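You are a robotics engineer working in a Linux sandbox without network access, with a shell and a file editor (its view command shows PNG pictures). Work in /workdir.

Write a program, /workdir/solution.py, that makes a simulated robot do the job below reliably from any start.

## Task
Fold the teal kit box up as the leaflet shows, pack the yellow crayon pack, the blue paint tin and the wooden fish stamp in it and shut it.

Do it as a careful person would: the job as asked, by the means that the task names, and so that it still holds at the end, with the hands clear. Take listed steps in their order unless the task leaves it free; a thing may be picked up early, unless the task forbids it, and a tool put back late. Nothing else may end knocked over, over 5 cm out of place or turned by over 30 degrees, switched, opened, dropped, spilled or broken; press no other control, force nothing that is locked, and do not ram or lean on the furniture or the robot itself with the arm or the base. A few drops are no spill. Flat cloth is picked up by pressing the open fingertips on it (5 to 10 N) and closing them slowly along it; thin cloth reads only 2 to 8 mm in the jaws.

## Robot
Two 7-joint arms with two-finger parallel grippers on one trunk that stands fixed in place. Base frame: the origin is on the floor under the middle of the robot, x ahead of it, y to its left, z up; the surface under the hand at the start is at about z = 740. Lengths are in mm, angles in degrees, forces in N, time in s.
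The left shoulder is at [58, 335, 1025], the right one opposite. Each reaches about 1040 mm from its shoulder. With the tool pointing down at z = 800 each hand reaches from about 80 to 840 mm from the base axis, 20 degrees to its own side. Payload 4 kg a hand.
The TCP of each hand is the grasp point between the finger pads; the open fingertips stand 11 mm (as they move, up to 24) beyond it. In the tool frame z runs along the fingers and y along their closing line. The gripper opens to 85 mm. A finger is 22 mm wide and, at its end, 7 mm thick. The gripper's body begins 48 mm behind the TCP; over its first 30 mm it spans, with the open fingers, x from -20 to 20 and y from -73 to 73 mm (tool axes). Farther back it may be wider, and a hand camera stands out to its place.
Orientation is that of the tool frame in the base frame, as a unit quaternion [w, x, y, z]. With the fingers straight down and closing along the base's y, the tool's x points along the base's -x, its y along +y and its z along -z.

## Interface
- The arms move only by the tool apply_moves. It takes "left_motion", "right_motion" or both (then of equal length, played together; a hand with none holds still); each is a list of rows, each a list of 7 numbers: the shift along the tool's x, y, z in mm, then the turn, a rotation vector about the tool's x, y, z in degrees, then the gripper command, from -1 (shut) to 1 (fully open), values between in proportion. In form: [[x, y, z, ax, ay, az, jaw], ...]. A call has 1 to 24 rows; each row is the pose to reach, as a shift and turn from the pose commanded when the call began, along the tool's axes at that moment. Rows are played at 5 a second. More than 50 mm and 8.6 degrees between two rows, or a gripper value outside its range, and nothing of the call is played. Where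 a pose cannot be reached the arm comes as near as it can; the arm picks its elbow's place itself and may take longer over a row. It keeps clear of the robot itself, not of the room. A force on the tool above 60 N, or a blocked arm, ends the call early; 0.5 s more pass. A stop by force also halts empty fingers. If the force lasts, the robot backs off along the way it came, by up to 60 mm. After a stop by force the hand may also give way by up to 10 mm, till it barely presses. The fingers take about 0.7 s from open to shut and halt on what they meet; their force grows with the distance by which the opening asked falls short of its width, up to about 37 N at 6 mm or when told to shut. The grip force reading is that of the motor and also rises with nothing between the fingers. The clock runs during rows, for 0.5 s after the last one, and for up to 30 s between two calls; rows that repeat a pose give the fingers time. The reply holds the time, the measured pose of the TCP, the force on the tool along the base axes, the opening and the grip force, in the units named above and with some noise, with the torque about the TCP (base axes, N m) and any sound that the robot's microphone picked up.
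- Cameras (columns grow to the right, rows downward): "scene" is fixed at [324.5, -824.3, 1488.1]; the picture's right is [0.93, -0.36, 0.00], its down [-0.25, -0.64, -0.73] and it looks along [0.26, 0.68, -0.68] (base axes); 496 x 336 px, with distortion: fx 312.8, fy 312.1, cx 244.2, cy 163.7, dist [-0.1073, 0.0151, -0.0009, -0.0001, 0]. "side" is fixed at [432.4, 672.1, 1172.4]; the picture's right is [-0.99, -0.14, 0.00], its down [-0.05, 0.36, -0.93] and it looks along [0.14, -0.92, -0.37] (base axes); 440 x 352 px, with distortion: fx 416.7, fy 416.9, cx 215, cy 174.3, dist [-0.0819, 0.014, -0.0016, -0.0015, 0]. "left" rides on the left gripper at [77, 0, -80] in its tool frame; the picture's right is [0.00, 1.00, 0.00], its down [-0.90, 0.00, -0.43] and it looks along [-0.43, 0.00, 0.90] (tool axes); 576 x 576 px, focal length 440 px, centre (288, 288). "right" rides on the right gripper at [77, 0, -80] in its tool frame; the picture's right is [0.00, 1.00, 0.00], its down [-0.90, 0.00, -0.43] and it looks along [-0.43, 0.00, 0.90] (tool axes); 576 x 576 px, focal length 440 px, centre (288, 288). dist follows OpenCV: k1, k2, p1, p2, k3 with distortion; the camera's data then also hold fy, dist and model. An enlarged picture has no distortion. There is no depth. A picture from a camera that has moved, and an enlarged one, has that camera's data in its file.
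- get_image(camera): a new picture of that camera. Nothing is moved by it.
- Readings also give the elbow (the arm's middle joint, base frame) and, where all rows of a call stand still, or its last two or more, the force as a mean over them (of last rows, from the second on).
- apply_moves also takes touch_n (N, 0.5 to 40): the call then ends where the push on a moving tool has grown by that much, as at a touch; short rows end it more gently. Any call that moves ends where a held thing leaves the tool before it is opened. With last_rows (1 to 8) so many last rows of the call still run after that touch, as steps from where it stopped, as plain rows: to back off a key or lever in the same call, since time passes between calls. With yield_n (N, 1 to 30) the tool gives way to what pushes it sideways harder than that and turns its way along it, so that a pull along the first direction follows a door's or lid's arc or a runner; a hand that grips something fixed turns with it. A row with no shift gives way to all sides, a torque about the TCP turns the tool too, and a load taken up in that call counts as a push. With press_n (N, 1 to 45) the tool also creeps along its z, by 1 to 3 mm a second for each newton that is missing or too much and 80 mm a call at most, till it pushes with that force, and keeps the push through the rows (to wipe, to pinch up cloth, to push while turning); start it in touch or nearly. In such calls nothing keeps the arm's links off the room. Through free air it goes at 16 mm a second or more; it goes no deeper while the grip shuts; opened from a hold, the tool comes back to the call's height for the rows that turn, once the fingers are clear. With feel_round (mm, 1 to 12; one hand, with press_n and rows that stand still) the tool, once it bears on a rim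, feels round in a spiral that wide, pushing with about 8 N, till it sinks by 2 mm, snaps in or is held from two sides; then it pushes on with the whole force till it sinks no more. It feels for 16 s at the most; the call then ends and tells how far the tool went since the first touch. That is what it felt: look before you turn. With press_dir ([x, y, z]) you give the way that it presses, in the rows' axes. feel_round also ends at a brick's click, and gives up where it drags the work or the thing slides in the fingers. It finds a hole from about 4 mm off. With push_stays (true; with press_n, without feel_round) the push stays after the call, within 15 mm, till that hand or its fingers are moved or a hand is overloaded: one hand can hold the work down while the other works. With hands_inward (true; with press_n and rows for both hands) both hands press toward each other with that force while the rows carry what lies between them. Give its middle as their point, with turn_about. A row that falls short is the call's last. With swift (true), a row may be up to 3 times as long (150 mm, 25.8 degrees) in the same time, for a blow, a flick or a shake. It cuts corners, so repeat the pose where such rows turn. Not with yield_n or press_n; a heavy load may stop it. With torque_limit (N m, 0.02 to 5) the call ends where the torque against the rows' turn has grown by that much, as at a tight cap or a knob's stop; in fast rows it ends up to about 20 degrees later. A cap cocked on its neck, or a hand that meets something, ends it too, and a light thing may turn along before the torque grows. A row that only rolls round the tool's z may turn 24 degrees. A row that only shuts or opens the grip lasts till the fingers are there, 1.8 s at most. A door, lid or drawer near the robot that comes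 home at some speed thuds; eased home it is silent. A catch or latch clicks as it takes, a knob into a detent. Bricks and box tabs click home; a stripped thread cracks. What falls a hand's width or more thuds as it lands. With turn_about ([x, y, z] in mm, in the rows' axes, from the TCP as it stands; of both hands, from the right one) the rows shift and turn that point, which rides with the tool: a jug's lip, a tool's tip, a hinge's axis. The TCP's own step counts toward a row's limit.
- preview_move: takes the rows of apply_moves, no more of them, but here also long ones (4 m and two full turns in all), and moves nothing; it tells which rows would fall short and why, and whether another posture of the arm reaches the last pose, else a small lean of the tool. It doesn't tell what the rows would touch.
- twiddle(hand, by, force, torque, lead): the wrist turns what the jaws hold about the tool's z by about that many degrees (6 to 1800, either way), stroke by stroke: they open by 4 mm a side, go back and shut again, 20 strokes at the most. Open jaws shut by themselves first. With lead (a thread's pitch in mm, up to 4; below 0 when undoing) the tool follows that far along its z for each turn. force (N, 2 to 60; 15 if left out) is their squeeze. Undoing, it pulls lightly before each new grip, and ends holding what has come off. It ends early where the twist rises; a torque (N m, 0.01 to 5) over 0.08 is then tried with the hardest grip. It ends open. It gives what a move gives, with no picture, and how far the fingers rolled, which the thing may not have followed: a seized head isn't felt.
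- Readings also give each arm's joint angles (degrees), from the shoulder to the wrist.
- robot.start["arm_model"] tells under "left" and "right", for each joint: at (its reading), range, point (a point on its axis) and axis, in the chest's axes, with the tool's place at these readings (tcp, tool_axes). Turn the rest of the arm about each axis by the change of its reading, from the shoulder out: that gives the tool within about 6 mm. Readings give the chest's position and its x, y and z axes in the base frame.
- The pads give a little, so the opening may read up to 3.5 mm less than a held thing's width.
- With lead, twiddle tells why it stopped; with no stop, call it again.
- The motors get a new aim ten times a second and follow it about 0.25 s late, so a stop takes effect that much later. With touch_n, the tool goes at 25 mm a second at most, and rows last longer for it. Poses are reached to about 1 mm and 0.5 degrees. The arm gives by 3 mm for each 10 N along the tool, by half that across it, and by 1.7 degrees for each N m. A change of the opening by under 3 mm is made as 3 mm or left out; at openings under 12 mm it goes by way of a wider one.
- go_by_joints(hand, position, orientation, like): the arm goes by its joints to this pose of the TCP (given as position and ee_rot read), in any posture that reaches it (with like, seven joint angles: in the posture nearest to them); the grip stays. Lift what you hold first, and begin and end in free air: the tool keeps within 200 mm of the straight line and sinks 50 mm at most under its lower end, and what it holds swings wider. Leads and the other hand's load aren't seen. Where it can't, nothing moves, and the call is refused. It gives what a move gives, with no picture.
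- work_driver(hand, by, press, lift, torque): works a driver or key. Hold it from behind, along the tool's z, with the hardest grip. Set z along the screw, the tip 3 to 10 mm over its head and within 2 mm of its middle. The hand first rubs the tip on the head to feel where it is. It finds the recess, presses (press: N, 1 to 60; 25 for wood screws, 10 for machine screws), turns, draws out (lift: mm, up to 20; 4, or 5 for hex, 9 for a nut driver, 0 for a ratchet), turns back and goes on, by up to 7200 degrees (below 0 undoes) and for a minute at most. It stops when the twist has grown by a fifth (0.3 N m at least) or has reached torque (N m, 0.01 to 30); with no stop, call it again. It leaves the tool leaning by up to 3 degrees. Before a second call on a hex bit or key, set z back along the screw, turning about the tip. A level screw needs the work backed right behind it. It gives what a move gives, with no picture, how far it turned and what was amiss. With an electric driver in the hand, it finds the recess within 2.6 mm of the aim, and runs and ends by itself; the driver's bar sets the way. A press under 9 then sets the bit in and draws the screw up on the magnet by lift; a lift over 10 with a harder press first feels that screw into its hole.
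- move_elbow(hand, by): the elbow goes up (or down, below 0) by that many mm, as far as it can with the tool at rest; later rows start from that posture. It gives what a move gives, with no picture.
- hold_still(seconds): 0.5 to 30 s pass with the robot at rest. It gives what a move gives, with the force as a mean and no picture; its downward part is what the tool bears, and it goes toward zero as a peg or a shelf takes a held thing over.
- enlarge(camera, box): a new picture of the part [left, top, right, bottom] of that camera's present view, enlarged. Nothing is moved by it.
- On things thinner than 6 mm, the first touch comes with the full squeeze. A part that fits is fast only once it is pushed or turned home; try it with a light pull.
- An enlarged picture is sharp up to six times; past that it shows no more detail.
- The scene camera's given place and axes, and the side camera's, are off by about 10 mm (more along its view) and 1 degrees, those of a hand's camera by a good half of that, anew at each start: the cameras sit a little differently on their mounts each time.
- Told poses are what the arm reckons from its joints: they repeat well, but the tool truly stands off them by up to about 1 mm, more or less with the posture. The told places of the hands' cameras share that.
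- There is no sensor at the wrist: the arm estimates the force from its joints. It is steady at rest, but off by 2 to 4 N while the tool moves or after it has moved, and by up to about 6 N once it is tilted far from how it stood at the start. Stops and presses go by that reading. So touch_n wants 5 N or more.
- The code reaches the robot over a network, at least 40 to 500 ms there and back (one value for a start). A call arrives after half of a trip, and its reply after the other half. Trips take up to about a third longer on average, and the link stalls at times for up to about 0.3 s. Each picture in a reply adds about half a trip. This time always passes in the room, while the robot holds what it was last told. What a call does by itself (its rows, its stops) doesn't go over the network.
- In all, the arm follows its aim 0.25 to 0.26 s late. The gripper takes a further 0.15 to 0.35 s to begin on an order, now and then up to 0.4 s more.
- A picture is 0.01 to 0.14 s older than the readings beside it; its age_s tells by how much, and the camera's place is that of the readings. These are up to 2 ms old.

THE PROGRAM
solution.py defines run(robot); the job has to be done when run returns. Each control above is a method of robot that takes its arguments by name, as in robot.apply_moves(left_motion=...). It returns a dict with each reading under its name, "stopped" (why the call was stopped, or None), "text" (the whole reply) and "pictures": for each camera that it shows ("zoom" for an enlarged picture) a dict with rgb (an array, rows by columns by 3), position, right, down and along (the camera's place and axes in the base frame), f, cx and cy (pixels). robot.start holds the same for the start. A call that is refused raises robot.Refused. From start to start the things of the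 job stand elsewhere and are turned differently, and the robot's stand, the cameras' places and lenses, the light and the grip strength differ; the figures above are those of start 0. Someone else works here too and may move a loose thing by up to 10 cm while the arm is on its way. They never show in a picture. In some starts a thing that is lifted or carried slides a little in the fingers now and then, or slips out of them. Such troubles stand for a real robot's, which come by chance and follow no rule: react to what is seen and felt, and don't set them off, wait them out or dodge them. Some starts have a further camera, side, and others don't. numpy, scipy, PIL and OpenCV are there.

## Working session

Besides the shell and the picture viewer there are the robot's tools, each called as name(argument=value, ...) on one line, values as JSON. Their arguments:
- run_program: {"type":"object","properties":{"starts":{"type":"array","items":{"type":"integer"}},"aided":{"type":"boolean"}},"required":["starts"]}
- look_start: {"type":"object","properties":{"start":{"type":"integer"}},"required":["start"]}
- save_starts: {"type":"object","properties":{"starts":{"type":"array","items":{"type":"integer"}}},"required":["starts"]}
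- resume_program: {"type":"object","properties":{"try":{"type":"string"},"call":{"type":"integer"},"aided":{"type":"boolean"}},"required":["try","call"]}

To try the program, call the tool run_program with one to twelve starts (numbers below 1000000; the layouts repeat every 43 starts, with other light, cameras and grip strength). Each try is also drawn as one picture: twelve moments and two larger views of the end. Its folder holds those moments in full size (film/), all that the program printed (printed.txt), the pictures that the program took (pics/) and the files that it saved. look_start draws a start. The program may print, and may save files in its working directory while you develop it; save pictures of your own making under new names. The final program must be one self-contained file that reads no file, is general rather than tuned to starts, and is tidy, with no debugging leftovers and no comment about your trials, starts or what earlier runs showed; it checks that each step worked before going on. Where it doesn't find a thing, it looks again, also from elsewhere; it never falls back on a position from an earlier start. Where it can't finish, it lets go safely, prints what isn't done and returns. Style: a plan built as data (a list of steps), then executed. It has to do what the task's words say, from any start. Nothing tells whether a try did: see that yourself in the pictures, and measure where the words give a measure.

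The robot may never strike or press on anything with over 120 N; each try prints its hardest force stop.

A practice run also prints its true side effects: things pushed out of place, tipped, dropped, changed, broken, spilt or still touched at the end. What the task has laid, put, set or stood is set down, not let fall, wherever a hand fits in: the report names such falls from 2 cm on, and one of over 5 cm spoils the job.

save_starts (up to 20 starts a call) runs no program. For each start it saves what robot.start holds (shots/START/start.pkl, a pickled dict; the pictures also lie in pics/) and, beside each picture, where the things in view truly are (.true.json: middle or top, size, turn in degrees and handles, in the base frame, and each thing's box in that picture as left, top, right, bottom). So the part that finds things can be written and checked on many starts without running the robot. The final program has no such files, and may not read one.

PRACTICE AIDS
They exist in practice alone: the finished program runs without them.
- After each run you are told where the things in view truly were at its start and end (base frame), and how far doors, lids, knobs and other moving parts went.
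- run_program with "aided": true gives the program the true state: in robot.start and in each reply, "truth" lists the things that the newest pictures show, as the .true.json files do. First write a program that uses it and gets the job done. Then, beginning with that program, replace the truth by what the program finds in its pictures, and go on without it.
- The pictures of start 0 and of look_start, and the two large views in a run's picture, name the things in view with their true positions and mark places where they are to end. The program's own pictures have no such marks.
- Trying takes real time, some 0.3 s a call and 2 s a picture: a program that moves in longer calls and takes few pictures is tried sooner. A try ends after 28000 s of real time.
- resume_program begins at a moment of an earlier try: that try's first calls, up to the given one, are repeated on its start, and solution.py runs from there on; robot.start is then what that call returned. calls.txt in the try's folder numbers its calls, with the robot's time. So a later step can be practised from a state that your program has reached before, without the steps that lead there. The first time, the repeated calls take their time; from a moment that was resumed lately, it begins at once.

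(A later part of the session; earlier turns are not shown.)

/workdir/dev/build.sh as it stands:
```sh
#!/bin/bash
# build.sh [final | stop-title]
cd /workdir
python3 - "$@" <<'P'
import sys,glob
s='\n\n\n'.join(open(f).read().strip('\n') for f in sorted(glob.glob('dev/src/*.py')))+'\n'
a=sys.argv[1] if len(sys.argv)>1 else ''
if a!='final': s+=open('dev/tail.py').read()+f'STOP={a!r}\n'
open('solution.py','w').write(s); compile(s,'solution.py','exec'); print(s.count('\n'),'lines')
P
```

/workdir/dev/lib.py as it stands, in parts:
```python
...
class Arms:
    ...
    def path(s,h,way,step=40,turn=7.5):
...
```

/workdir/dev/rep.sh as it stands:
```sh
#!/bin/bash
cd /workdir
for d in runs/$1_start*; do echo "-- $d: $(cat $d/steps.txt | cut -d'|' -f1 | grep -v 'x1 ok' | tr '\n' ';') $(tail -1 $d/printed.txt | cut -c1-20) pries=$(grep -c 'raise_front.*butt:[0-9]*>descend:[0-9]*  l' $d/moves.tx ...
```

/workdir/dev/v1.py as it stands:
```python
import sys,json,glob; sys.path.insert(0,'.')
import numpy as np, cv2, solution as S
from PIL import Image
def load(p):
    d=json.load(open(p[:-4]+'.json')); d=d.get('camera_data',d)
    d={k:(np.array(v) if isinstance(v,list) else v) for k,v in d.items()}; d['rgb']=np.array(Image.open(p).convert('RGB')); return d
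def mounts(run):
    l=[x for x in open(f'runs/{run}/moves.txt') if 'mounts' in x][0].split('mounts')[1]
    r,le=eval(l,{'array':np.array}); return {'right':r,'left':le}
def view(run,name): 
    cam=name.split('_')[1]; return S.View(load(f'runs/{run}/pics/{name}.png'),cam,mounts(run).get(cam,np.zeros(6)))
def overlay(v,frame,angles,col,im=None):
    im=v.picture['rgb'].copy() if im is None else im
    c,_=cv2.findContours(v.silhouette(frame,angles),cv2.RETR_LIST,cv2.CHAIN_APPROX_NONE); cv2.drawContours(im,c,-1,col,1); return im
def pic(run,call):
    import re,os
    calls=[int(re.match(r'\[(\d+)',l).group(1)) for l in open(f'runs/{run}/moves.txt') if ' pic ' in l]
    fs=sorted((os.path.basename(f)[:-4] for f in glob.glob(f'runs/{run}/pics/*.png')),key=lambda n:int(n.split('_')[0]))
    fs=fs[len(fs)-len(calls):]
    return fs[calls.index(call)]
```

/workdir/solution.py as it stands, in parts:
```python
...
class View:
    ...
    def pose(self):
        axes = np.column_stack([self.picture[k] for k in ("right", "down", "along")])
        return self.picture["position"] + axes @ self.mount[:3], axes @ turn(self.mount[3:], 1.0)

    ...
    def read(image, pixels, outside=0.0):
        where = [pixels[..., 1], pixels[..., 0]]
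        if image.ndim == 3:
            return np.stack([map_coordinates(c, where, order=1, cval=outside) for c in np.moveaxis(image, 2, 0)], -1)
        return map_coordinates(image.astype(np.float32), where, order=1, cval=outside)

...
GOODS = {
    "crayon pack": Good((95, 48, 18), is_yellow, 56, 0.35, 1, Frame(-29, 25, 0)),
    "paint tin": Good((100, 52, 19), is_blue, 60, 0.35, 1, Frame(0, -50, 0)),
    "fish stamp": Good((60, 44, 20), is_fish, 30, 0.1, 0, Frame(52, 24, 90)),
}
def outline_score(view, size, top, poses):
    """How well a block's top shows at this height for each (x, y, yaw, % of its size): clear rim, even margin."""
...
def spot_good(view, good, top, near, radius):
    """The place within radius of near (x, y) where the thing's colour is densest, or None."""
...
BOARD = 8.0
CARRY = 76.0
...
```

```bash
cd /workdir; dev/build.sh final; cat > dev/g4.py <<'E'
import sys; sys.path.insert(0,'dev')
from v1 import *
import v1,re
from solution import *
def fit(view, good, top, near, radius):
    spot = spot_good(view, good, top, near, radius)
    if spot is None: return None
    shifts = np.arange(-20, 20.1, 2.0)
    grid = np.meshgrid(spot[0] + shifts, spot[1] + shifts, np.arange(0, 180, 4.0), (95.0, 100.0, 105.0))
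    grid = np.stack(grid, axis=-1).reshape(-1, 4)
    fits = [minimize(lambda q: -outline_score(view, good.size, top, q[None])[0], start, method="Nelder-Mead",
                     options={"initial_simplex": start + np.vstack([np.zeros(4), 1.5 * np.eye(4)]),"xatol": 0.2, "fatol": 0.01})
            for start in grid[np.argsort(-outline_score(view, good.size, top, grid))[:4]]]
    return min(fits, key=lambda fit: fit.fun)
m0=v1.mounts
v1.mounts=lambda r: m0('059_start12' if int(r[:3])>61 else r)
res={}
for r in sorted(glob.glob('runs/058_*')+glob.glob('runs/059_*')+glob.glob('runs/06[567]_*')):
    r=r[5:]; L=open(f'runs/{r}/moves.txt').read().split('\n')
    for i,l in enumerate(L):
        if ' pic left' in l and L[i+1].startswith('   find') and 'err' in L[i+1] and 'look' not in l:
            m=re.match(r'   find (\w+ \w+) \[(.*?)\] err \[(.*?)\] z(.*)',L[i+1]); n=m.group(1); f=np.array(m.group(2).split(),float)-np.array(m.group(3).split(),float)
            kind='hand' if 'carry:' in l else 'seek' if 'seek' in l else 'close'
            if int(r[:3])>61:
                if kind!='hand': continue
                kind='handX'
            g=GOODS[n]; v=view(r,pic(r,int(re.match(r'\[(\d+)',l).group(1)))); top=(CARRY-2 if kind[:4]=='hand' else BOARD)+g.size[2]
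            b=fit(v,g,top,f,45)
            if b is None: continue
            eye=v.pose()[0][:2]; c=eye+(b.x[:2]-eye)*100/b.x[3]
            res.setdefault((kind,n),[]).append(f"{np.hypot(*(b.x[:2]-f[:2])):.0f}/{np.hypot(*(c-f[:2])):.0f}@{b.x[3]:.0f}")
for k in sorted(res): print(k,' '.join(res[k]))
E
python3 dev/g4.py
```

```text
1227 lines
('close', 'crayon pack') 2/3@101 2/1@100 1/2@101 0/0@100 2/3@101 0/1@102 1/1@99 2/3@102 1/1@100 2/2@101 3/3@101 1/2@102 3/3@100 1/1@102 1/1@100
('close', 'fish stamp') 3/4@101 3/2@99 2/2@100 1/1@100 1/2@101 2/2@99 3/3@99 1/1@101 0/1@101 1/1@101 2/2@100 1/1@101 8/8@100 2/2@100 0/0@100
('close', 'paint tin') 3/4@101 2/2@99 1/2@101 1/1@100 0/0@100 3/3@101 1/2@101 2/1@100 2/3@101 2/3@102 1/2@101 3/4@101 1/2@101 3/3@99 1/2@101 1/2@101
('hand', 'crayon pack') 3/4@101 6/3@96 0/1@101 2/1@98 2/2@102 4/1@97 2/1@98 1/2@101 1/2@105 3/5@103 2/2@100 4/0@105 7/7@100 2/1@101 1/1@99
('hand', 'fish stamp') 3/5@92 2/4@97 4/4@101 5/6@99 1/2@97 4/4@100 8/3@94 4/5@100 4/5@99
('hand', 'paint tin') 3/2@99 12/8@95 7/4@103 5/6@99 3/1@96 4/1@96 2/2@99 1/1@101 4/1@106 1/5@95 5/2@103 7/6@99 4/3@102 1/0@102
('handX', 'crayon pack') 12/13@102 9/6@95 14/14@100
('handX', 'fish stamp') 2/4@96
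('handX', 'paint tin') 1/4@95
('seek', 'crayon pack') 2/2@100 1/2@99 1/2@101 2/5@99 0/0@100 2/2@100 1/4@98 1/1@100 2/0@101 1/2@100 0/2@101 3/2@101 1/3@101 1/2@99 2/1@101
('seek', 'fish stamp') 2/3@97 2/1@98 3/4@97 3/5@97 3/2@98 2/4@99 2/4@97 1/5@95 1/2@98 5/6@94 1/1@97 3/6@97 3/3@97 2/1@99 1/4@97
('seek', 'paint tin') 3/2@99 1/3@98 1/1@99 2/4@98 1/4@98 1/1@99 2/4@99 1/4@98 1/3@99 1/1@100 1/1@99 1/1@99 2/4@99 2/2@99 1/2@98 1/3@99
```

```bash
cd /workdir; dev/build.sh ""
```

```text
1315 lines
```

run_program(starts=[101,104,105,62,63,66,67,68], aided=true)

```text
start 101: the program ran to its end; ended at 975 s after 363 calls; force stops 0; side effects: none; picture: runs/068_start101/film.png
truly, at the start (base frame, mm): teal kit box middle [583.0, -42.0, 741.0], turned -174.0 degrees; yellow crayon pack middle [764.0, 294.0, 757.0], turned -76.0 degrees; teal kit box inside top [584.0, -43.0, 743.0], turned -174.0 degrees; blue paint tin middle [682.0, 273.0, 757.0], turned -76.0 degrees; wooden fish stamp middle [601.0, 254.0, 758.0], turned -76.0 degrees; teal kit box right back ear middle [480.0, -176.0, 741.0], turned to 0.0 degrees (shut 90.0, open 0.0); teal kit box back wall middle [597.0, -164.0, 741.0], turned to -0.0 degrees (shut 90.0, open 0.0); teal kit box right side middle [466.0, -55.0, 741.0], turned to -0.0 degrees (shut 90.0, open 0.0); teal kit box right lid wing middle [503.0, -297.0, 741.0], turned to 0.0 degrees (shut 90.0, open 0.0); teal kit box lid middle [610.0, -281.0, 741.0], turned to 0.0 degrees (shut 90.0, open 0.0); teal kit box left back ear middle [714.0, -150.0, 741.0], turned to 0.0 degrees (shut 90.0, open 0.0); teal kit box left side middle [701.0, -29.0, 741.0], turned to 0.0 degrees (shut 90.0, open 0.0); teal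 kit box left lid wing middle [718.0, -273.0, 741.0], turned to 0.0 degrees (shut 90.0, open 0.0); teal kit box right front ear middle [453.0, 67.0, 741.0], turned to -0.0 degrees (shut 90.0, open 0.0); teal kit box front wall middle [570.0, 81.0, 741.0], turned to -0.0 degrees (shut 90.0, open 0.0); teal kit box inner wall middle [563.0, 140.0, 741.0], turned to -0.0 degrees (shut 90.0, open 0.0)
truly, at the end (base frame, mm): teal kit box middle [570.0, -105.0, 741.0], turned 180.0 degrees; yellow crayon pack middle [544.0, -82.0, 752.0], turned 180.0 degrees; teal kit box inside top [570.0, -107.0, 743.0], turned 180.0 degrees; blue paint tin middle [574.0, -157.0, 752.0], turned 179.0 degrees; wooden fish stamp middle [627.0, -83.0, 753.0], turned -90.0 degrees; teal kit box wall top middle [570.0, -12.0, 795.0], turned to 80.2 degrees (shut 90.0, open 0.0); teal kit box lid middle [570.0, -112.0, 793.0], turned to 93.2 degrees (shut 90.0, open 0.0); teal kit box lid flap middle [570.0, -20.0, 769.0], turned to 86.7 degrees (shut 90.0, open 0.0); teal kit box inner wall middle [570.0, -15.0, 770.0], turned to 98.9 degrees (shut 90.0, open 0.0); teal kit box front wall middle [570.0, -8.0, 768.0], turned to 89.6 degrees (shut 90.0, open 0.0); teal kit box right front ear middle [508.0, -11.0, 768.0], turned to 89.6 degrees (shut 90.0, open 0.0); teal kit box left front ear middle [633.0, -12.0, 768.0], turned to 89.6 degrees (shut 90.0, open 0.0); teal kit box right lid wing middle [482.0, -108.0, 772.0], turned to 89.2 degrees (shut 90.0, open 0.0); teal kit box left lid wing middle [656.0, -109.0, 772.0], turned to 91.9 degrees (shut 90.0, open 0.0); teal kit box right side middle [478.0, -105.0, 768.0], turned to 90.3 degrees (shut 90.0, open 0.0); teal kit box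 left side middle [661.0, -106.0, 768.0], turned to 89.6 degrees (shut 90.0, open 0.0)
truly, parts that move: teal kit box right back ear turns from 90 (shut) to 0 (open) degrees: 0 at the start, -68.4 to 161.2 on the way, 93 at the end; teal kit box back wall turns from 90 (shut) to 0 (open) degrees: -0 at the start, -0.1 to 90.5 on the way, 88.8 at the end; teal kit box right side turns from 90 (shut) to 0 (open) degrees: -0 at the start, -0 to 157.9 on the way, 90.3 at the end; teal kit box right lid wing turns from 90 (shut) to 0 (open) degrees: 0 at the start, -0.1 to 161.7 on the way, 89.2 at the end; teal kit box lid turns from 90 (shut) to 0 (open) degrees: 0 at the start, -1.6 to 93.2 on the way, 93.2 at the end; teal kit box left back ear turns from 90 (shut) to 0 (open) degrees: 0 at the start, -43.7 to 158.7 on the way, 92 at the end; teal kit box left side turns from 90 (shut) to 0 (open) degrees: 0 at the start, 0 to 150.9 on the way, 89.6 at the end; teal kit box left lid wing turns from 90 (shut) to 0 (open) degrees: 0 at the start, 0 to 158.9 on the way, 91.9 at the end
ALL DONE

start 104: the program ran to its end; ended at 895 s after 363 calls; force stops 0; side effects: none; picture: runs/068_start104/film.png
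truly, at the start (base frame, mm): teal kit box middle [636.0, -200.0, 741.0], turned -179.0 degrees; yellow crayon pack middle [662.0, 119.0, 757.0], turned -79.0 degrees; teal kit box inside top [636.0, -201.0, 743.0], turned -179.0 degrees; blue paint tin middle [578.0, 103.0, 757.0], turned -79.0 degrees; wooden fish stamp middle [497.0, 87.0, 758.0], turned -79.0 degrees; teal kit box right back ear middle [521.0, -325.0, 741.0], turned to 0.0 degrees (shut 90.0, open 0.0); teal kit box right side middle [518.0, -203.0, 741.0], turned to 0.0 degrees (shut 90.0, open 0.0); goods board middle [578.0, 103.0, 744.0], turned -79.0 degrees; teal kit box right lid wing middle [534.0, -447.0, 741.0], turned to 0.0 degrees (shut 90.0, open 0.0); teal kit box back wall middle [639.0, -323.0, 741.0], turned to -0.0 degrees (shut 90.0, open 0.0); teal kit box right front ear middle [515.0, -80.0, 741.0], turned to -0.0 degrees (shut 90.0, open 0.0); teal kit box lid middle [642.0, -441.0, 741.0], turned to 0.0 degrees (shut 90.0, open 0.0); teal kit box inner wall middle [632.0, -17.0, 741.0], turned to -0.0 degrees (shut 90.0, open 0.0); teal kit box wall top middle [632.0, -47.0, 741.0], turned to -0.0 degrees (shut 90.0, open 0.0); teal kit box front wall middle [633.0, -77.0, 741.0], turned to -0.0 degrees (shut 90.0, open 0.0); teal kit box left back ear middle [757.0, -319.0, 741.0], turned to 0.0 degrees (shut 90.0, open 0.0)
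truly, at the end (base frame, mm): teal kit box middle [526.0, -115.0, 741.0], turned -179.0 degrees; yellow crayon pack middle [502.0, -93.0, 752.0], turned -180.0 degrees; teal kit box inside top [526.0, -117.0, 743.0], turned -179.0 degrees; blue paint tin middle [534.0, -168.0, 752.0], turned -179.0 degrees; wooden fish stamp middle [583.0, -92.0, 753.0], turned -88.0 degrees; teal kit box wall top middle [525.0, -22.0, 795.0], turned to 81.8 degrees (shut 90.0, open 0.0); teal kit box lid middle [527.0, -122.0, 793.0], turned to 92.9 degrees (shut 90.0, open 0.0); teal kit box lid flap middle [525.0, -30.0, 770.0], turned to 87.0 degrees (shut 90.0, open 0.0); teal kit box inner wall middle [525.0, -26.0, 769.0], turned to 97.4 degrees (shut 90.0, open 0.0); teal kit box front wall middle [525.0, -19.0, 768.0], turned to 89.5 degrees (shut 90.0, open 0.0); teal kit box left front ear middle [587.0, -21.0, 768.0], turned to 89.6 degrees (shut 90.0, open 0.0); teal kit box right front ear middle [463.0, -23.0, 768.0], turned to 89.6 degrees (shut 90.0, open 0.0); teal kit box left lid wing middle [612.0, -118.0, 772.0], turned to 92.9 degrees (shut 90.0, open 0.0); teal kit box right lid wing middle [439.0, -120.0, 772.0], turned to 89.8 degrees (shut 90.0, open 0.0); teal kit box left side middle [618.0, -114.0, 768.0], turned to 89.6 degrees (shut 90.0, open 0.0); goods board middle [578.0, 103.0, 744.0], turned -79.0 degrees
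truly, parts that move: teal kit box right back ear turns from 90 (shut) to 0 (open) degrees: 0 at the start, -68 to 161.1 on the way, 92.1 at the end; teal kit box right side turns from 90 (shut) to 0 (open) degrees: 0 at the start, 0 to 157.8 on the way, 89.9 at the end; teal kit box right lid wing turns from 90 (shut) to 0 (open) degrees: 0 at the start, 0 to 162.7 on the way, 89.8 at the end; teal kit box back wall turns from 90 (shut) to 0 (open) degrees: -0 at the start, -0.1 to 90.5 on the way, 88.3 at the end; teal kit box right front ear turns from 90 (shut) to 0 (open) degrees: -0 at the start, -68.1 to 161.5 on the way, 89.6 at the end; teal kit box lid turns from 90 (shut) to 0 (open) degrees: 0 at the start, -6 to 92.9 on the way, 92.9 at the end; teal kit box inner wall turns from 90 (shut) to 0 (open) degrees: -0 at the start, -0 to 107.3 on the way, 97.4 at the end; teal kit box wall top turns from 90 (shut) to 0 (open) degrees: -0 at the start, -0 to 97.8 on the way, 81.8 at the end
ALL DONE

start 105: the program ran to its end; ended at 1042 s after 393 calls; force stops 0; side effects: none; picture: runs/068_start105/film.png
truly, at the start (base frame, mm): teal kit box middle [487.0, -127.0, 741.0], turned 180.0 degrees; yellow crayon pack middle [623.0, 176.0, 757.0], turned -88.0 degrees; teal kit box inside top [487.0, -129.0, 743.0], turned 180.0 degrees; blue paint tin middle [538.0, 173.0, 757.0], turned -88.0 degrees; wooden fish stamp middle [455.0, 170.0, 758.0], turned -88.0 degrees; goods board middle [538.0, 173.0, 744.0], turned -88.0 degrees; teal kit box inner wall middle [487.0, 55.0, 741.0], turned to -0.0 degrees (shut 90.0, open 0.0); teal kit box right side middle [368.0, -127.0, 741.0], turned to -0.0 degrees (shut 90.0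, open 0.0); teal kit box wall top middle [487.0, 26.0, 741.0], turned to -0.0 degrees (shut 90.0, open 0.0); teal kit box back wall middle [486.0, -251.0, 741.0], turned to -0.0 degrees (shut 90.0, open 0.0); teal kit box right back ear middle [368.0, -249.0, 741.0], turned to 0.0 degrees (shut 90.0, open 0.0); teal kit box front wall middle [487.0, -4.0, 741.0], turned to -0.0 degrees (shut 90.0, open 0.0); teal kit box right front ear middle [369.0, -4.0, 741.0], turned to -0.0 degrees (shut 90.0, open 0.0); teal kit box left side middle [605.0, -128.0, 741.0], turned to 0.0 degrees (shut 90.0, open 0.0); teal kit box left back ear middle [604.0, -250.0, 741.0], turned to 0.0 degrees (shut 90.0, open 0.0); teal kit box left front ear middle [605.0, -5.0, 741.0], turned to -0.0 degrees (shut 90.0, open 0.0)
truly, at the end (base frame, mm): teal kit box middle [496.0, -94.0, 741.0], turned -180.0 degrees; yellow crayon pack middle [470.0, -70.0, 752.0], turned -179.0 degrees; teal kit box inside top [496.0, -96.0, 743.0], turned -180.0 degrees; blue paint tin middle [500.0, -145.0, 752.0], turned 180.0 degrees; wooden fish stamp middle [552.0, -71.0, 753.0], turned -90.0 degrees; teal kit box wall top middle [495.0, -1.0, 795.0], turned to 81.7 degrees (shut 90.0, open 0.0); teal kit box lid middle [496.0, -101.0, 794.0], turned to 92.5 degrees (shut 90.0, open 0.0); teal kit box lid flap middle [495.0, -9.0, 772.0], turned to 87.3 degrees (shut 90.0, open 0.0); teal kit box inner wall middle [495.0, -5.0, 769.0], turned to 97.4 degrees (shut 90.0, open 0.0); teal kit box front wall middle [495.0, 2.0, 768.0], turned to 89.5 degrees (shut 90.0, open 0.0); goods board middle [538.0, 173.0, 744.0], turned -88.0 degrees; teal kit box left front ear middle [558.0, -1.0,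 768.0], turned to 89.6 degrees (shut 90.0, open 0.0); teal kit box right front ear middle [433.0, -1.0, 768.0], turned to 89.6 degrees (shut 90.0, open 0.0); teal kit box left lid wing middle [582.0, -98.0, 773.0], turned to 93.0 degrees (shut 90.0, open 0.0); teal kit box right lid wing middle [409.0, -98.0, 773.0], turned to 89.9 degrees (shut 90.0, open 0.0); teal kit box right side middle [404.0, -95.0, 768.0], turned to 90.4 degrees (shut 90.0, open 0.0)
truly, parts that move: teal kit box inner wall turns from 90 (shut) to 0 (open) degrees: -0 at the start, -0 to 105.8 on the way, 97.4 at the end; teal kit box right side turns from 90 (shut) to 0 (open) degrees: -0 at the start, -0 to 158.3 on the way, 90.4 at the end; teal kit box wall top turns from 90 (shut) to 0 (open) degrees: -0 at the start, -0 to 98 on the way, 81.7 at the end; teal kit box back wall turns from 90 (shut) to 0 (open) degrees: -0 at the start, -0.1 to 90.5 on the way, 89.3 at the end; teal kit box right back ear turns from 90 (shut) to 0 (open) degrees: 0 at the start, -69.5 to 160.5 on the way, 92.5 at the end; teal kit box front wall turns from 90 (shut) to 0 (open) degrees: -0 at the start, -0.1 to 90.6 on the way, 89.5 at the end; teal kit box right front ear turns from 90 (shut) to 0 (open) degrees: -0 at the start, -69.6 to 162.6 on the way, 89.6 at the end; teal kit box left side turns from 90 (shut) to 0 (open) degrees: 0 at the start, 0 to 152.3 on the way, 89.5 at the end
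    [272] 653 pack:1107>carry:1085  l:[128.1 273.6  63.8] F[0.8 1.2 0.4] g19  box[-0.8  1. ] -0.0 TEXT['stopped in row 5 (left hand): the held thing left the tool; the commanded pose is now the measured one']
pack the crayon pack: the move was stopped: stopped in row 5 (left hand): the held thing left the tool; the commanded pose is now the measured one
[301] t=720 pack the crayon pack x2 ok 
    [336] 809 pack:1107>carry:1086  l:[ 12.9 129.   72.9] F[ 0.5  0.9 -0.2] g49  box[-1.   1.1] -0.2 TEXT['stopped in row 9 (left hand): the held thing left the tool; the commanded pose is now the measured one']
pack the fish stamp: the move was stopped: stopped in row 9 (left hand): the held thing left the tool; the commanded pose is now the measured one
[365] t=869 pack the fish stamp x2 ok 
ALL DONE

start 62: the program ran to its end; ended at 916 s after 357 calls; force stops 0; side effects: none; picture: runs/068_start62/film.png
truly, at the start (base frame, mm): teal kit box middle [487.0, -127.0, 741.0], turned 180.0 degrees; yellow crayon pack middle [623.0, 176.0, 757.0], turned -88.0 degrees; teal kit box inside top [487.0, -129.0, 743.0], turned 180.0 degrees; blue paint tin middle [538.0, 173.0, 757.0], turned -88.0 degrees; wooden fish stamp middle [455.0, 170.0, 758.0], turned -88.0 degrees; goods board middle [538.0, 173.0, 744.0], turned -88.0 degrees; teal kit box back wall middle [486.0, -251.0, 741.0], turned to -0.0 degrees (shut 90.0, open 0.0); teal kit box left back ear middle [604.0, -250.0, 741.0], turned to 0.0 degrees (shut 90.0, open 0.0); teal kit box right back ear middle [368.0, -249.0, 741.0], turned to 0.0 degrees (shut 90.0, open 0.0); teal kit box lid middle [485.0, -369.0, 741.0], turned to 0.0 degrees (shut 90.0, open 0.0); teal kit box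 left side middle [605.0, -128.0, 741.0], turned to 0.0 degrees (shut 90.0, open 0.0); teal kit box right side middle [368.0, -127.0, 741.0], turned to -0.0 degrees (shut 90.0, open 0.0); teal kit box left lid wing middle [593.0, -373.0, 741.0], turned to 0.0 degrees (shut 90.0, open 0.0); teal kit box right lid wing middle [377.0, -372.0, 741.0], turned to 0.0 degrees (shut 90.0, open 0.0); teal kit box inner wall middle [487.0, 55.0, 741.0], turned to -0.0 degrees (shut 90.0, open 0.0); teal kit box wall top middle [487.0, 26.0, 741.0], turned to -0.0 degrees (shut 90.0, open 0.0)
truly, at the end (base frame, mm): teal kit box middle [495.0, -94.0, 741.0], turned -180.0 degrees; yellow crayon pack middle [469.0, -68.0, 752.0], turned -180.0 degrees; teal kit box inside top [495.0, -95.0, 743.0], turned -180.0 degrees; blue paint tin middle [498.0, -144.0, 752.0], turned 179.0 degrees; wooden fish stamp middle [548.0, -69.0, 753.0], turned -89.0 degrees; teal kit box wall top middle [495.0, 0.0, 795.0], turned to 81.0 degrees (shut 90.0, open 0.0); teal kit box lid middle [495.0, -100.0, 791.0], turned to 93.2 degrees (shut 90.0, open 0.0); teal kit box inner wall middle [495.0, -4.0, 769.0], turned to 98.2 degrees (shut 90.0, open 0.0); teal kit box front wall middle [495.0, 3.0, 768.0], turned to 89.5 degrees (shut 90.0, open 0.0); teal kit box lid flap middle [495.0, -8.0, 766.0], turned to 86.9 degrees (shut 90.0, open 0.0); goods board middle [538.0, 173.0, 744.0], turned -88.0 degrees; teal kit box left front ear middle [557.0, 0.0, 768.0], turned to 89.6 degrees (shut 90.0, open 0.0); teal kit box right front ear middle [433.0, -1.0, 768.0], turned to 89.6 degrees (shut 90.0, open 0.0); teal kit box left lid wing middle [581.0, -96.0, 770.0], turned to 92.8 degrees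 (shut 90.0, open 0.0); teal kit box right lid wing middle [408.0, -97.0, 770.0], turned to 89.5 degrees (shut 90.0, open 0.0); teal kit box right side middle [404.0, -94.0, 768.0], turned to 90.3 degrees (shut 90.0, open 0.0)
truly, parts that move: teal kit box back wall turns from 90 (shut) to 0 (open) degrees: -0 at the start, -0.1 to 90.5 on the way, 88.8 at the end; teal kit box left back ear turns from 90 (shut) to 0 (open) degrees: 0 at the start, -61.1 to 160.5 on the way, 91.8 at the end; teal kit box right back ear turns from 90 (shut) to 0 (open) degrees: 0 at the start, -71 to 162.8 on the way, 93.7 at the end; teal kit box lid turns from 90 (shut) to 0 (open) degrees: 0 at the start, -1.7 to 93.2 on the way, 93.2 at the end; teal kit box left side turns from 90 (shut) to 0 (open) degrees: 0 at the start, 0 to 155.8 on the way, 89.5 at the end; teal kit box right side turns from 90 (shut) to 0 (open) degrees: -0 at the start, -0 to 158.7 on the way, 90.3 at the end; teal kit box left lid wing turns from 90 (shut) to 0 (open) degrees: 0 at the start, 0 to 160.8 on the way, 92.8 at the end; teal kit box right lid wing turns from 90 (shut) to 0 (open) degrees: 0 at the start, 0 to 160.6 on the way, 89.5 at the end
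ALL DONE

start 63: the program ran to its end; ended at 893 s after 362 calls; force stops 0; side effects: none; picture: runs/068_start63/film.png
truly, at the start (base frame, mm): teal kit box middle [644.0, -91.0, 741.0], turned -180.0 degrees; yellow crayon pack middle [729.0, 226.0, 757.0], turned -90.0 degrees; teal kit box inside top [644.0, -93.0, 743.0], turned -180.0 degrees; blue paint tin middle [644.0, 226.0, 757.0], turned -90.0 degrees; wooden fish stamp middle [561.0, 226.0, 758.0], turned -90.0 degrees; teal kit box right back ear middle [526.0, -213.0, 741.0], turned to 0.0 degrees (shut 90.0, open 0.0); teal kit box right side middle [526.0, -91.0, 741.0], turned to 0.0 degrees (shut 90.0, open 0.0); teal kit box back wall middle [644.0, -214.0, 741.0], turned to -0.0 degrees (shut 90.0, open 0.0); teal kit box right lid wing middle [536.0, -336.0, 741.0], turned to 0.0 degrees (shut 90.0, open 0.0); teal kit box lid middle [644.0, -332.0, 741.0], turned to 0.0 degrees (shut 90.0, open 0.0); goods board middle [644.0, 226.0, 744.0], turned -90.0 degrees; teal kit box right front ear middle [526.0, 32.0, 741.0], turned to -0.0 degrees (shut 90.0, open 0.0); teal kit box left back ear middle [762.0, -213.0, 741.0], turned to 0.0 degrees (shut 90.0, open 0.0); teal kit box inner wall middle [644.0, 92.0, 741.0], turned to -0.0 degrees (shut 90.0, open 0.0); teal kit box front wall middle [644.0, 32.0, 741.0], turned to -0.0 degrees (shut 90.0, open 0.0); teal kit box left side middle [762.0, -91.0, 741.0], turned to 0.0 degrees (shut 90.0, open 0.0)
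truly, at the end (base frame, mm): teal kit box middle [570.0, -105.0, 741.0], turned -179.0 degrees; yellow crayon pack middle [543.0, -82.0, 752.0], turned -179.0 degrees; teal kit box inside top [570.0, -107.0, 743.0], turned -179.0 degrees; blue paint tin middle [559.0, -157.0, 752.0], turned -179.0 degrees; wooden fish stamp middle [624.0, -82.0, 753.0], turned -88.0 degrees; teal kit box wall top middle [569.0, -12.0, 795.0], turned to 81.3 degrees (shut 90.0, open 0.0); teal kit box lid middle [570.0, -112.0, 794.0], turned to 92.4 degrees (shut 90.0, open 0.0); teal kit box lid flap middle [569.0, -20.0, 772.0], turned to 87.4 degrees (shut 90.0, open 0.0); teal kit box inner wall middle [569.0, -15.0, 769.0], turned to 97.9 degrees (shut 90.0, open 0.0); teal kit box front wall middle [569.0, -8.0, 768.0], turned to 89.5 degrees (shut 90.0, open 0.0); teal kit box left front ear middle [631.0, -11.0, 768.0], turned to 89.6 degrees (shut 90.0, open 0.0); teal kit box right front ear middle [506.0, -12.0, 768.0], turned to 89.6 degrees (shut 90.0, open 0.0); teal kit box left lid wing middle [656.0, -107.0, 773.0], turned to 91.4 degrees (shut 90.0, open 0.0); teal kit box right lid wing middle [483.0, -110.0, 773.0], turned to 89.9 degrees (shut 90.0, open 0.0); teal kit box left side middle [662.0, -104.0, 768.0], turned to 89.6 degrees (shut 90.0, open 0.0); teal kit box right side middle [478.0, -106.0, 768.0], turned to 89.8 degrees (shut 90.0, open 0.0)
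truly, parts that move: teal kit box right back ear turns from 90 (shut) to 0 (open) degrees: 0 at the start, -68.1 to 159.2 on the way, 92.2 at the end; teal kit box right side turns from 90 (shut) to 0 (open) degrees: 0 at the start, 0 to 157.9 on the way, 89.8 at the end; teal kit box back wall turns from 90 (shut) to 0 (open) degrees: -0 at the start, -0.1 to 90.5 on the way, 87.1 at the end; teal kit box right lid wing turns from 90 (shut) to 0 (open) degrees: 0 at the start, -0.1 to 161.4 on the way, 89.9 at the end; teal kit box lid turns from 90 (shut) to 0 (open) degrees: 0 at the start, -4.1 to 92.4 on the way, 92.4 at the end; teal kit box right front ear turns from 90 (shut) to 0 (open) degrees: -0 at the start, -68.1 to 161.3 on the way, 89.6 at the end; teal kit box left back ear turns from 90 (shut) to 0 (open) degrees: 0 at the start, -37.3 to 160.8 on the way, 92.4 at the end; teal kit box inner wall turns from 90 (shut) to 0 (open) degrees: -0 at the start, -0 to 103.9 on the way, 97.9 at the end
ALL DONE

start 66: the program ran to its end; ended at 934 s after 381 calls; force stops 0; side effects: none; picture: runs/068_start66/film.png
truly, at the start (base frame, mm): teal kit box middle [552.0, -100.0, 741.0], turned 173.0 degrees; yellow crayon pack middle [619.0, 197.0, 757.0], turned -93.0 degrees; teal kit box inside top [552.0, -102.0, 743.0], turned 173.0 degrees; blue paint tin middle [534.0, 201.0, 757.0], turned -93.0 degrees; wooden fish stamp middle [451.0, 206.0, 758.0], turned -93.0 degrees; goods board middle [534.0, 201.0, 744.0], turned -93.0 degrees; teal kit box inner wall middle [573.0, 81.0, 741.0], turned to -0.0 degrees (shut 90.0, open 0.0); teal kit box wall top middle [569.0, 52.0, 741.0], turned to -0.0 degrees (shut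 90.0, open 0.0); teal kit box right front ear middle [449.0, 35.0, 741.0], turned to -0.0 degrees (shut 90.0, open 0.0); teal kit box right back ear middle [421.0, -208.0, 741.0], turned to 0.0 degrees (shut 90.0, open 0.0); teal kit box front wall middle [566.0, 22.0, 741.0], turned to -0.0 degrees (shut 90.0, open 0.0); teal kit box right side middle [434.0, -87.0, 741.0], turned to 0.0 degrees (shut 90.0, open 0.0); teal kit box back wall middle [538.0, -223.0, 741.0], turned to -0.0 degrees (shut 90.0, open 0.0); teal kit box right lid wing middle [417.0, -331.0, 741.0], turned to 0.0 degrees (shut 90.0, open 0.0); teal kit box lid middle [524.0, -340.0, 741.0], turned to 0.0 degrees (shut 90.0, open 0.0); teal kit box left front ear middle [683.0, 8.0, 741.0], turned to -0.0 degrees (shut 90.0, open 0.0)
truly, at the end (base frame, mm): teal kit box middle [498.0, -109.0, 741.0], turned -180.0 degrees; yellow crayon pack middle [474.0, -87.0, 752.0], turned 179.0 degrees; teal kit box inside top [498.0, -111.0, 743.0], turned -180.0 degrees; blue paint tin middle [503.0, -162.0, 752.0], turned 180.0 degrees; wooden fish stamp middle [555.0, -88.0, 753.0], turned -89.0 degrees; teal kit box wall top middle [498.0, -15.0, 795.0], turned to 82.6 degrees (shut 90.0, open 0.0); teal kit box lid middle [498.0, -116.0, 794.0], turned to 92.6 degrees (shut 90.0, open 0.0); teal kit box lid flap middle [498.0, -24.0, 771.0], turned to 87.2 degrees (shut 90.0, open 0.0); teal kit box inner wall middle [498.0, -19.0, 769.0], turned to 96.6 degrees (shut 90.0, open 0.0); teal kit box front wall middle [498.0, -12.0, 768.0], turned to 89.5 degrees (shut 90.0, open 0.0); goods board middle [534.0, 200.0, 744.0], turned -93.0 degrees; teal kit box left front ear middle [560.0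, -15.0, 768.0], turned to 89.6 degrees (shut 90.0, open 0.0); teal kit box right front ear middle [436.0, -16.0, 768.0], turned to 89.6 degrees (shut 90.0, open 0.0); teal kit box left lid wing middle [584.0, -112.0, 773.0], turned to 92.3 degrees (shut 90.0, open 0.0); teal kit box right lid wing middle [411.0, -113.0, 773.0], turned to 89.8 degrees (shut 90.0, open 0.0); teal kit box left side middle [590.0, -108.0, 768.0], turned to 89.5 degrees (shut 90.0, open 0.0)
truly, parts that move: teal kit box inner wall turns from 90 (shut) to 0 (open) degrees: -0 at the start, -0 to 107.3 on the way, 96.6 at the end; teal kit box wall top turns from 90 (shut) to 0 (open) degrees: -0 at the start, -0 to 97.8 on the way, 82.6 at the end; teal kit box right front ear turns from 90 (shut) to 0 (open) degrees: -0 at the start, -70.2 to 163.1 on the way, 89.6 at the end; teal kit box right back ear turns from 90 (shut) to 0 (open) degrees: 0 at the start, -70.2 to 158.9 on the way, 91.1 at the end; teal kit box front wall turns from 90 (shut) to 0 (open) degrees: -0 at the start, -0 to 90.6 on the way, 89.5 at the end; teal kit box right side turns from 90 (shut) to 0 (open) degrees: 0 at the start, 0 to 158.5 on the way, 90.2 at the end; teal kit box back wall turns from 90 (shut) to 0 (open) degrees: -0 at the start, -0.1 to 90.5 on the way, 89 at the end; teal kit box right lid wing turns from 90 (shut) to 0 (open) degrees: 0 at the start, 0 to 160.7 on the way, 89.8 at the end
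[263] t=565 fold the lid's wings and flap up x2 ok 
ALL DONE

start 67: the program ran to its end; ended at 1143 s after 436 calls; force stops 0; side effects: none; picture: runs/068_start67/film.png
truly, at the start (base frame, mm): teal kit box middle [643.0, -196.0, 741.0], turned -165.0 degrees; yellow crayon pack middle [719.0, 128.0, 757.0], turned -88.0 degrees; teal kit box inside top [644.0, -197.0, 743.0], turned -165.0 degrees; blue paint tin middle [634.0, 124.0, 757.0], turned -88.0 degrees; wooden fish stamp middle [551.0, 121.0, 758.0], turned -88.0 degrees; teal kit box right front ear middle [498.0, -107.0, 741.0], turned to -0.0 degrees (shut 90.0, open 0.0); teal kit box right side middle [529.0, -226.0, 741.0], turned to 0.0 degrees (shut 90.0, open 0.0); teal kit box front wall middle [612.0, -76.0, 741.0], turned to -0.0 degrees (shut 90.0, open 0.0); teal kit box wall top middle [604.0, -47.0, 741.0], turned to -0.0 degrees (shut 90.0, open 0.0); teal kit box right back ear middle [560.0, -344.0, 741.0], turned to 0.0 degrees (shut 90.0, open 0.0); teal kit box inner wall middle [597.0, -19.0, 741.0], turned to -0.0 degrees (shut 90.0, open 0.0); goods board middle [634.0, 124.0, 744.0], turned -88.0 degrees; teal kit box back wall middle [675.0, -315.0, 741.0], turned to -0.0 degrees (shut 90.0, open 0.0)
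truly, at the end (base frame, mm): teal kit box middle [574.0, -84.0, 741.0], turned -179.0 degrees; yellow crayon pack middle [549.0, -60.0, 752.0], turned -179.0 degrees; teal kit box inside top [574.0, -85.0, 743.0], turned -179.0 degrees; blue paint tin middle [609.0, -137.0, 752.0], turned -178.0 degrees; wooden fish stamp middle [628.0, -60.0, 753.0], turned -87.0 degrees; teal kit box wall top middle [573.0, 10.0, 795.0], turned to 80.2 degrees (shut 90.0, open 0.0); teal kit box lid middle [574.0, -91.0, 792.0], turned to 93.9 degrees (shut 90.0, open 0.0); teal kit box inner wall middle [573.0, 6.0, 770.0], turned to 98.9 degrees (shut 90.0, open 0.0); teal kit box lid flap middle [573.0, 1.0, 767.0], turned to 85.9 degrees (shut 90.0, open 0.0); teal kit box front wall middle [573.0, 13.0, 768.0], turned to 89.6 degrees (shut 90.0, open 0.0); teal kit box left front ear middle [635.0, 11.0, 768.0], turned to 89.6 degrees (shut 90.0, open 0.0); teal kit box right front ear middle [511.0, 9.0, 768.0], turned to 89.6 degrees (shut 90.0, open 0.0); teal kit box left lid wing middle [661.0, -86.0, 771.0], turned to 91.7 degrees (shut 90.0, open 0.0); teal kit box right lid wing middle [487.0, -89.0, 771.0], turned to 89.7 degrees (shut 90.0, open 0.0); teal kit box left side middle [666.0, -82.0, 768.0], turned to 89.6 degrees (shut 90.0, open 0.0); teal kit box right side middle [483.0, -85.0, 768.0], turned to 90.0 degrees (shut 90.0, open 0.0)
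truly, parts that move: teal kit box right front ear turns from 90 (shut) to 0 (open) degrees: -0 at the start, -69.6 to 161.1 on the way, 89.6 at the end; teal kit box right side turns from 90 (shut) to 0 (open) degrees: 0 at the start, 0 to 158.3 on the way, 90 at the end; teal kit box front wall turns from 90 (shut) to 0 (open) degrees: -0 at the start, -0 to 90.6 on the way, 89.6 at the end; teal kit box wall top turns from 90 (shut) to 0 (open) degrees: -0 at the start, -0 to 97.9 on the way, 80.2 at the end; teal kit box right back ear turns from 90 (shut) to 0 (open) degrees: 0 at the start, -69.6 to 160 on the way, 89.9 at the end; teal kit box inner wall turns from 90 (shut) to 0 (open) degrees: -0 at the start, -0 to 100.8 on the way, 98.9 at the end; teal kit box back wall turns from 90 (shut) to 0 (open) degrees: -0 at the start, -0.1 to 90.5 on the way, 86.6 at the end; teal kit box right lid wing turns from 90 (shut) to 0 (open) degrees: 0 at the start, 0 to 162.5 on the way, 89.7 at the end
[66] t=135 fold the near side up x2 ok 
pack the paint tin: the fingers did not shut on its sides
[357] t=768 pack the paint tin x2 ok 
[436] t=1143 shut the lid x2 ok 
ALL DONE

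start 68: the program ran to its end; ended at 906 s after 358 calls; force stops 0; side effects: none; picture: runs/068_start68/film.png
truly, at the start (base frame, mm): teal kit box middle [529.0, -185.0, 741.0], turned 168.0 degrees; yellow crayon pack middle [656.0, 183.0, 757.0], turned -86.0 degrees; teal kit box inside top [529.0, -187.0, 743.0], turned 168.0 degrees; blue paint tin middle [571.0, 177.0, 757.0], turned -86.0 degrees; wooden fish stamp middle [488.0, 172.0, 758.0], turned -86.0 degrees; goods board middle [571.0, 177.0, 744.0], turned -86.0 degrees; teal kit box right side middle [414.0, -161.0, 741.0], turned to -0.0 degrees (shut 90.0, open 0.0); teal kit box right back ear middle [388.0, -280.0, 741.0], turned to 0.0 degrees (shut 90.0, open 0.0); teal kit box right front ear middle [439.0, -41.0, 741.0], turned to -0.0 degrees (shut 90.0, open 0.0); teal kit box inner wall middle [567.0, -7.0, 741.0], turned to 0.0 degrees (shut 90.0, open 0.0); teal kit box back wall middle [503.0, -306.0, 741.0], turned to -0.0 degrees (shut 90.0, open 0.0); teal kit box front wall middle [555.0, -65.0, 741.0], turned to -0.0 degrees (shut 90.0, open 0.0); teal kit box wall top middle [561.0, -35.0, 741.0], turned to -0.0 degrees (shut 90.0, open 0.0); teal kit box left side middle [645.0, -210.0, 741.0], turned to -0.0 degrees (shut 90.0, open 0.0); teal kit box right lid wing middle [372.0, -402.0, 741.0], turned to 0.0 degrees (shut 90.0, open 0.0); teal kit box left back ear middle [619.0, -330.0, 741.0], turned to 0.0 degrees (shut 90.0, open 0.0)
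truly, at the end (base frame, mm): teal kit box middle [526.0, -95.0, 741.0], turned -180.0 degrees; yellow crayon pack middle [497.0, -72.0, 752.0], turned 180.0 degrees; teal kit box inside top [526.0, -97.0, 743.0], turned -180.0 degrees; blue paint tin middle [527.0, -147.0, 752.0], turned 179.0 degrees; wooden fish stamp middle [581.0, -73.0, 753.0], turned -91.0 degrees; teal kit box wall top middle [526.0, -2.0, 795.0], turned to 81.5 degrees (shut 90.0, open 0.0); teal kit box lid middle [526.0, -102.0, 794.0], turned to 92.6 degrees (shut 90.0, open 0.0); teal kit box lid flap middle [526.0, -10.0, 771.0], turned to 87.2 degrees (shut 90.0, open 0.0); teal kit box inner wall middle [526.0, -6.0, 769.0], turned to 97.7 degrees (shut 90.0, open 0.0); teal kit box front wall middle [526.0, 1.0, 768.0], turned to 89.5 degrees (shut 90.0, open 0.0); goods board middle [571.0, 178.0, 744.0], turned -87.0 degrees; teal kit box right front ear middle [464.0, -2.0, 768.0], turned to 89.6 degrees (shut 90.0, open 0.0); teal kit box left front ear middle [589.0, -2.0, 768.0], turned to 89.6 degrees (shut 90.0, open 0.0); teal kit box right lid wing middle [439.0, -99.0, 773.0], turned to 89.8 degrees (shut 90.0, open 0.0); teal kit box left lid wing middle [612.0, -99.0, 773.0], turned to 92.8 degrees (shut 90.0, open 0.0); teal kit box right side middle [435.0, -95.0, 768.0], turned to 90.0 degrees (shut 90.0, open 0.0)
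truly, parts that move: teal kit box right side turns from 90 (shut) to 0 (open) degrees: -0 at the start, -0 to 157.8 on the way, 90 at the end; teal kit box right back ear turns from 90 (shut) to 0 (open) degrees: 0 at the start, -68 to 161.7 on the way, 92.7 at the end; teal kit box right front ear turns from 90 (shut) to 0 (open) degrees: -0 at the start, -68.1 to 162.5 on the way, 89.6 at the end; teal kit box inner wall turns from 90 (shut) to 0 (open) degrees: 0 at the start, 0 to 104.4 on the way, 97.7 at the end; teal kit box back wall turns from 90 (shut) to 0 (open) degrees: -0 at the start, -0.1 to 90.5 on the way, 88.3 at the end; teal kit box front wall turns from 90 (shut) to 0 (open) degrees: -0 at the start, -0 to 90.6 on the way, 89.5 at the end; teal kit box wall top turns from 90 (shut) to 0 (open) degrees: -0 at the start, -0 to 97.7 on the way, 81.5 at the end; teal kit box left side turns from 90 (shut) to 0 (open) degrees: -0 at the start, -0 to 152.6 on the way, 89.5 at the end
ALL DONE
```

```bash
cd /workdir; dev/rep.sh 068
```

```text
-- runs/068_start101:  ALL DONE pries=4
    nBE=93 BW=89 nS=90 nW=89 LID=93 fBE=92 fS=90 fW=92 nFE=90 h0=90 h2=99 h1=80 FL=87 fFE=90 box[0.6 1.8] -0.1
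-- runs/068_start104:  ALL DONE pries=4
    nBE=92 nS=90 nW=90 BW=88 nFE=90 LID=93 h2=97 h1=82 h0=90 fBE=93 FL=87 fW=93 fFE=90 fS=90 box[-1.3  1.7] -0.3
-- runs/068_start105: [301] t=720 pack the crayon pack x2 ok ;[365] t=869 pack the fish stamp x2 ok ; ALL DONE pries=4
    h2=97 nS=90 h1=82 BW=89 nBE=92 h0=90 nFE=90 fS=90 fBE=92 fFE=90 LID=92 nW=90 fW=93 FL=87 box[-0.7  1.2] -0.5
-- runs/068_start62:  ALL DONE pries=4
    BW=89 fBE=92 nBE=94 LID=93 fS=90 nS=90 fW=93 nW=90 h2=98 h1=81 FL=87 h0=90 nFE=90 fFE=90 box[-0.7 -1.1] -0.5
-- runs/068_start63:  ALL DONE pries=4
    nBE=92 nS=90 BW=87 nW=90 LID=92 nFE=90 fBE=92 h2=98 h0=90 fS=90 h1=81 FL=87 fW=91 fFE=90 box[-0.9  1.3] -0.2
-- runs/068_start66: [263] t=565 fold the lid's wings and flap up x2 ok ; ALL DONE pries=4
    h2=97 h1=83 nFE=90 nBE=91 h0=90 nS=90 BW=89 nW=90 LID=93 fFE=90 fW=92 fBE=92 FL=87 fS=90 box[-0.5  1.7] -0.6
-- runs/068_start67: [66] t=135 fold the near side up x2 ok ;[357] t=768 pack the paint tin x2 ok ;[436] t=1143 shut the lid x2 ok ; ALL DONE pries=4
    nFE=90 nS=90 h0=90 h1=80 nBE=90 h2=99 BW=87 nW=90 LID=94 FL=86 fW=92 fBE=89 fFE=90 fS=90 box[-1.1  0.9] -0.1
-- runs/068_start68:  ALL DONE pries=4
    nS=90 nBE=93 nFE=90 h2=98 BW=88 h0=90 h1=82 fS=90 nW=90 fBE=92 LID=93 fW=93 FL=87 fFE=90 box[-0.   1.1] 0.2
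```

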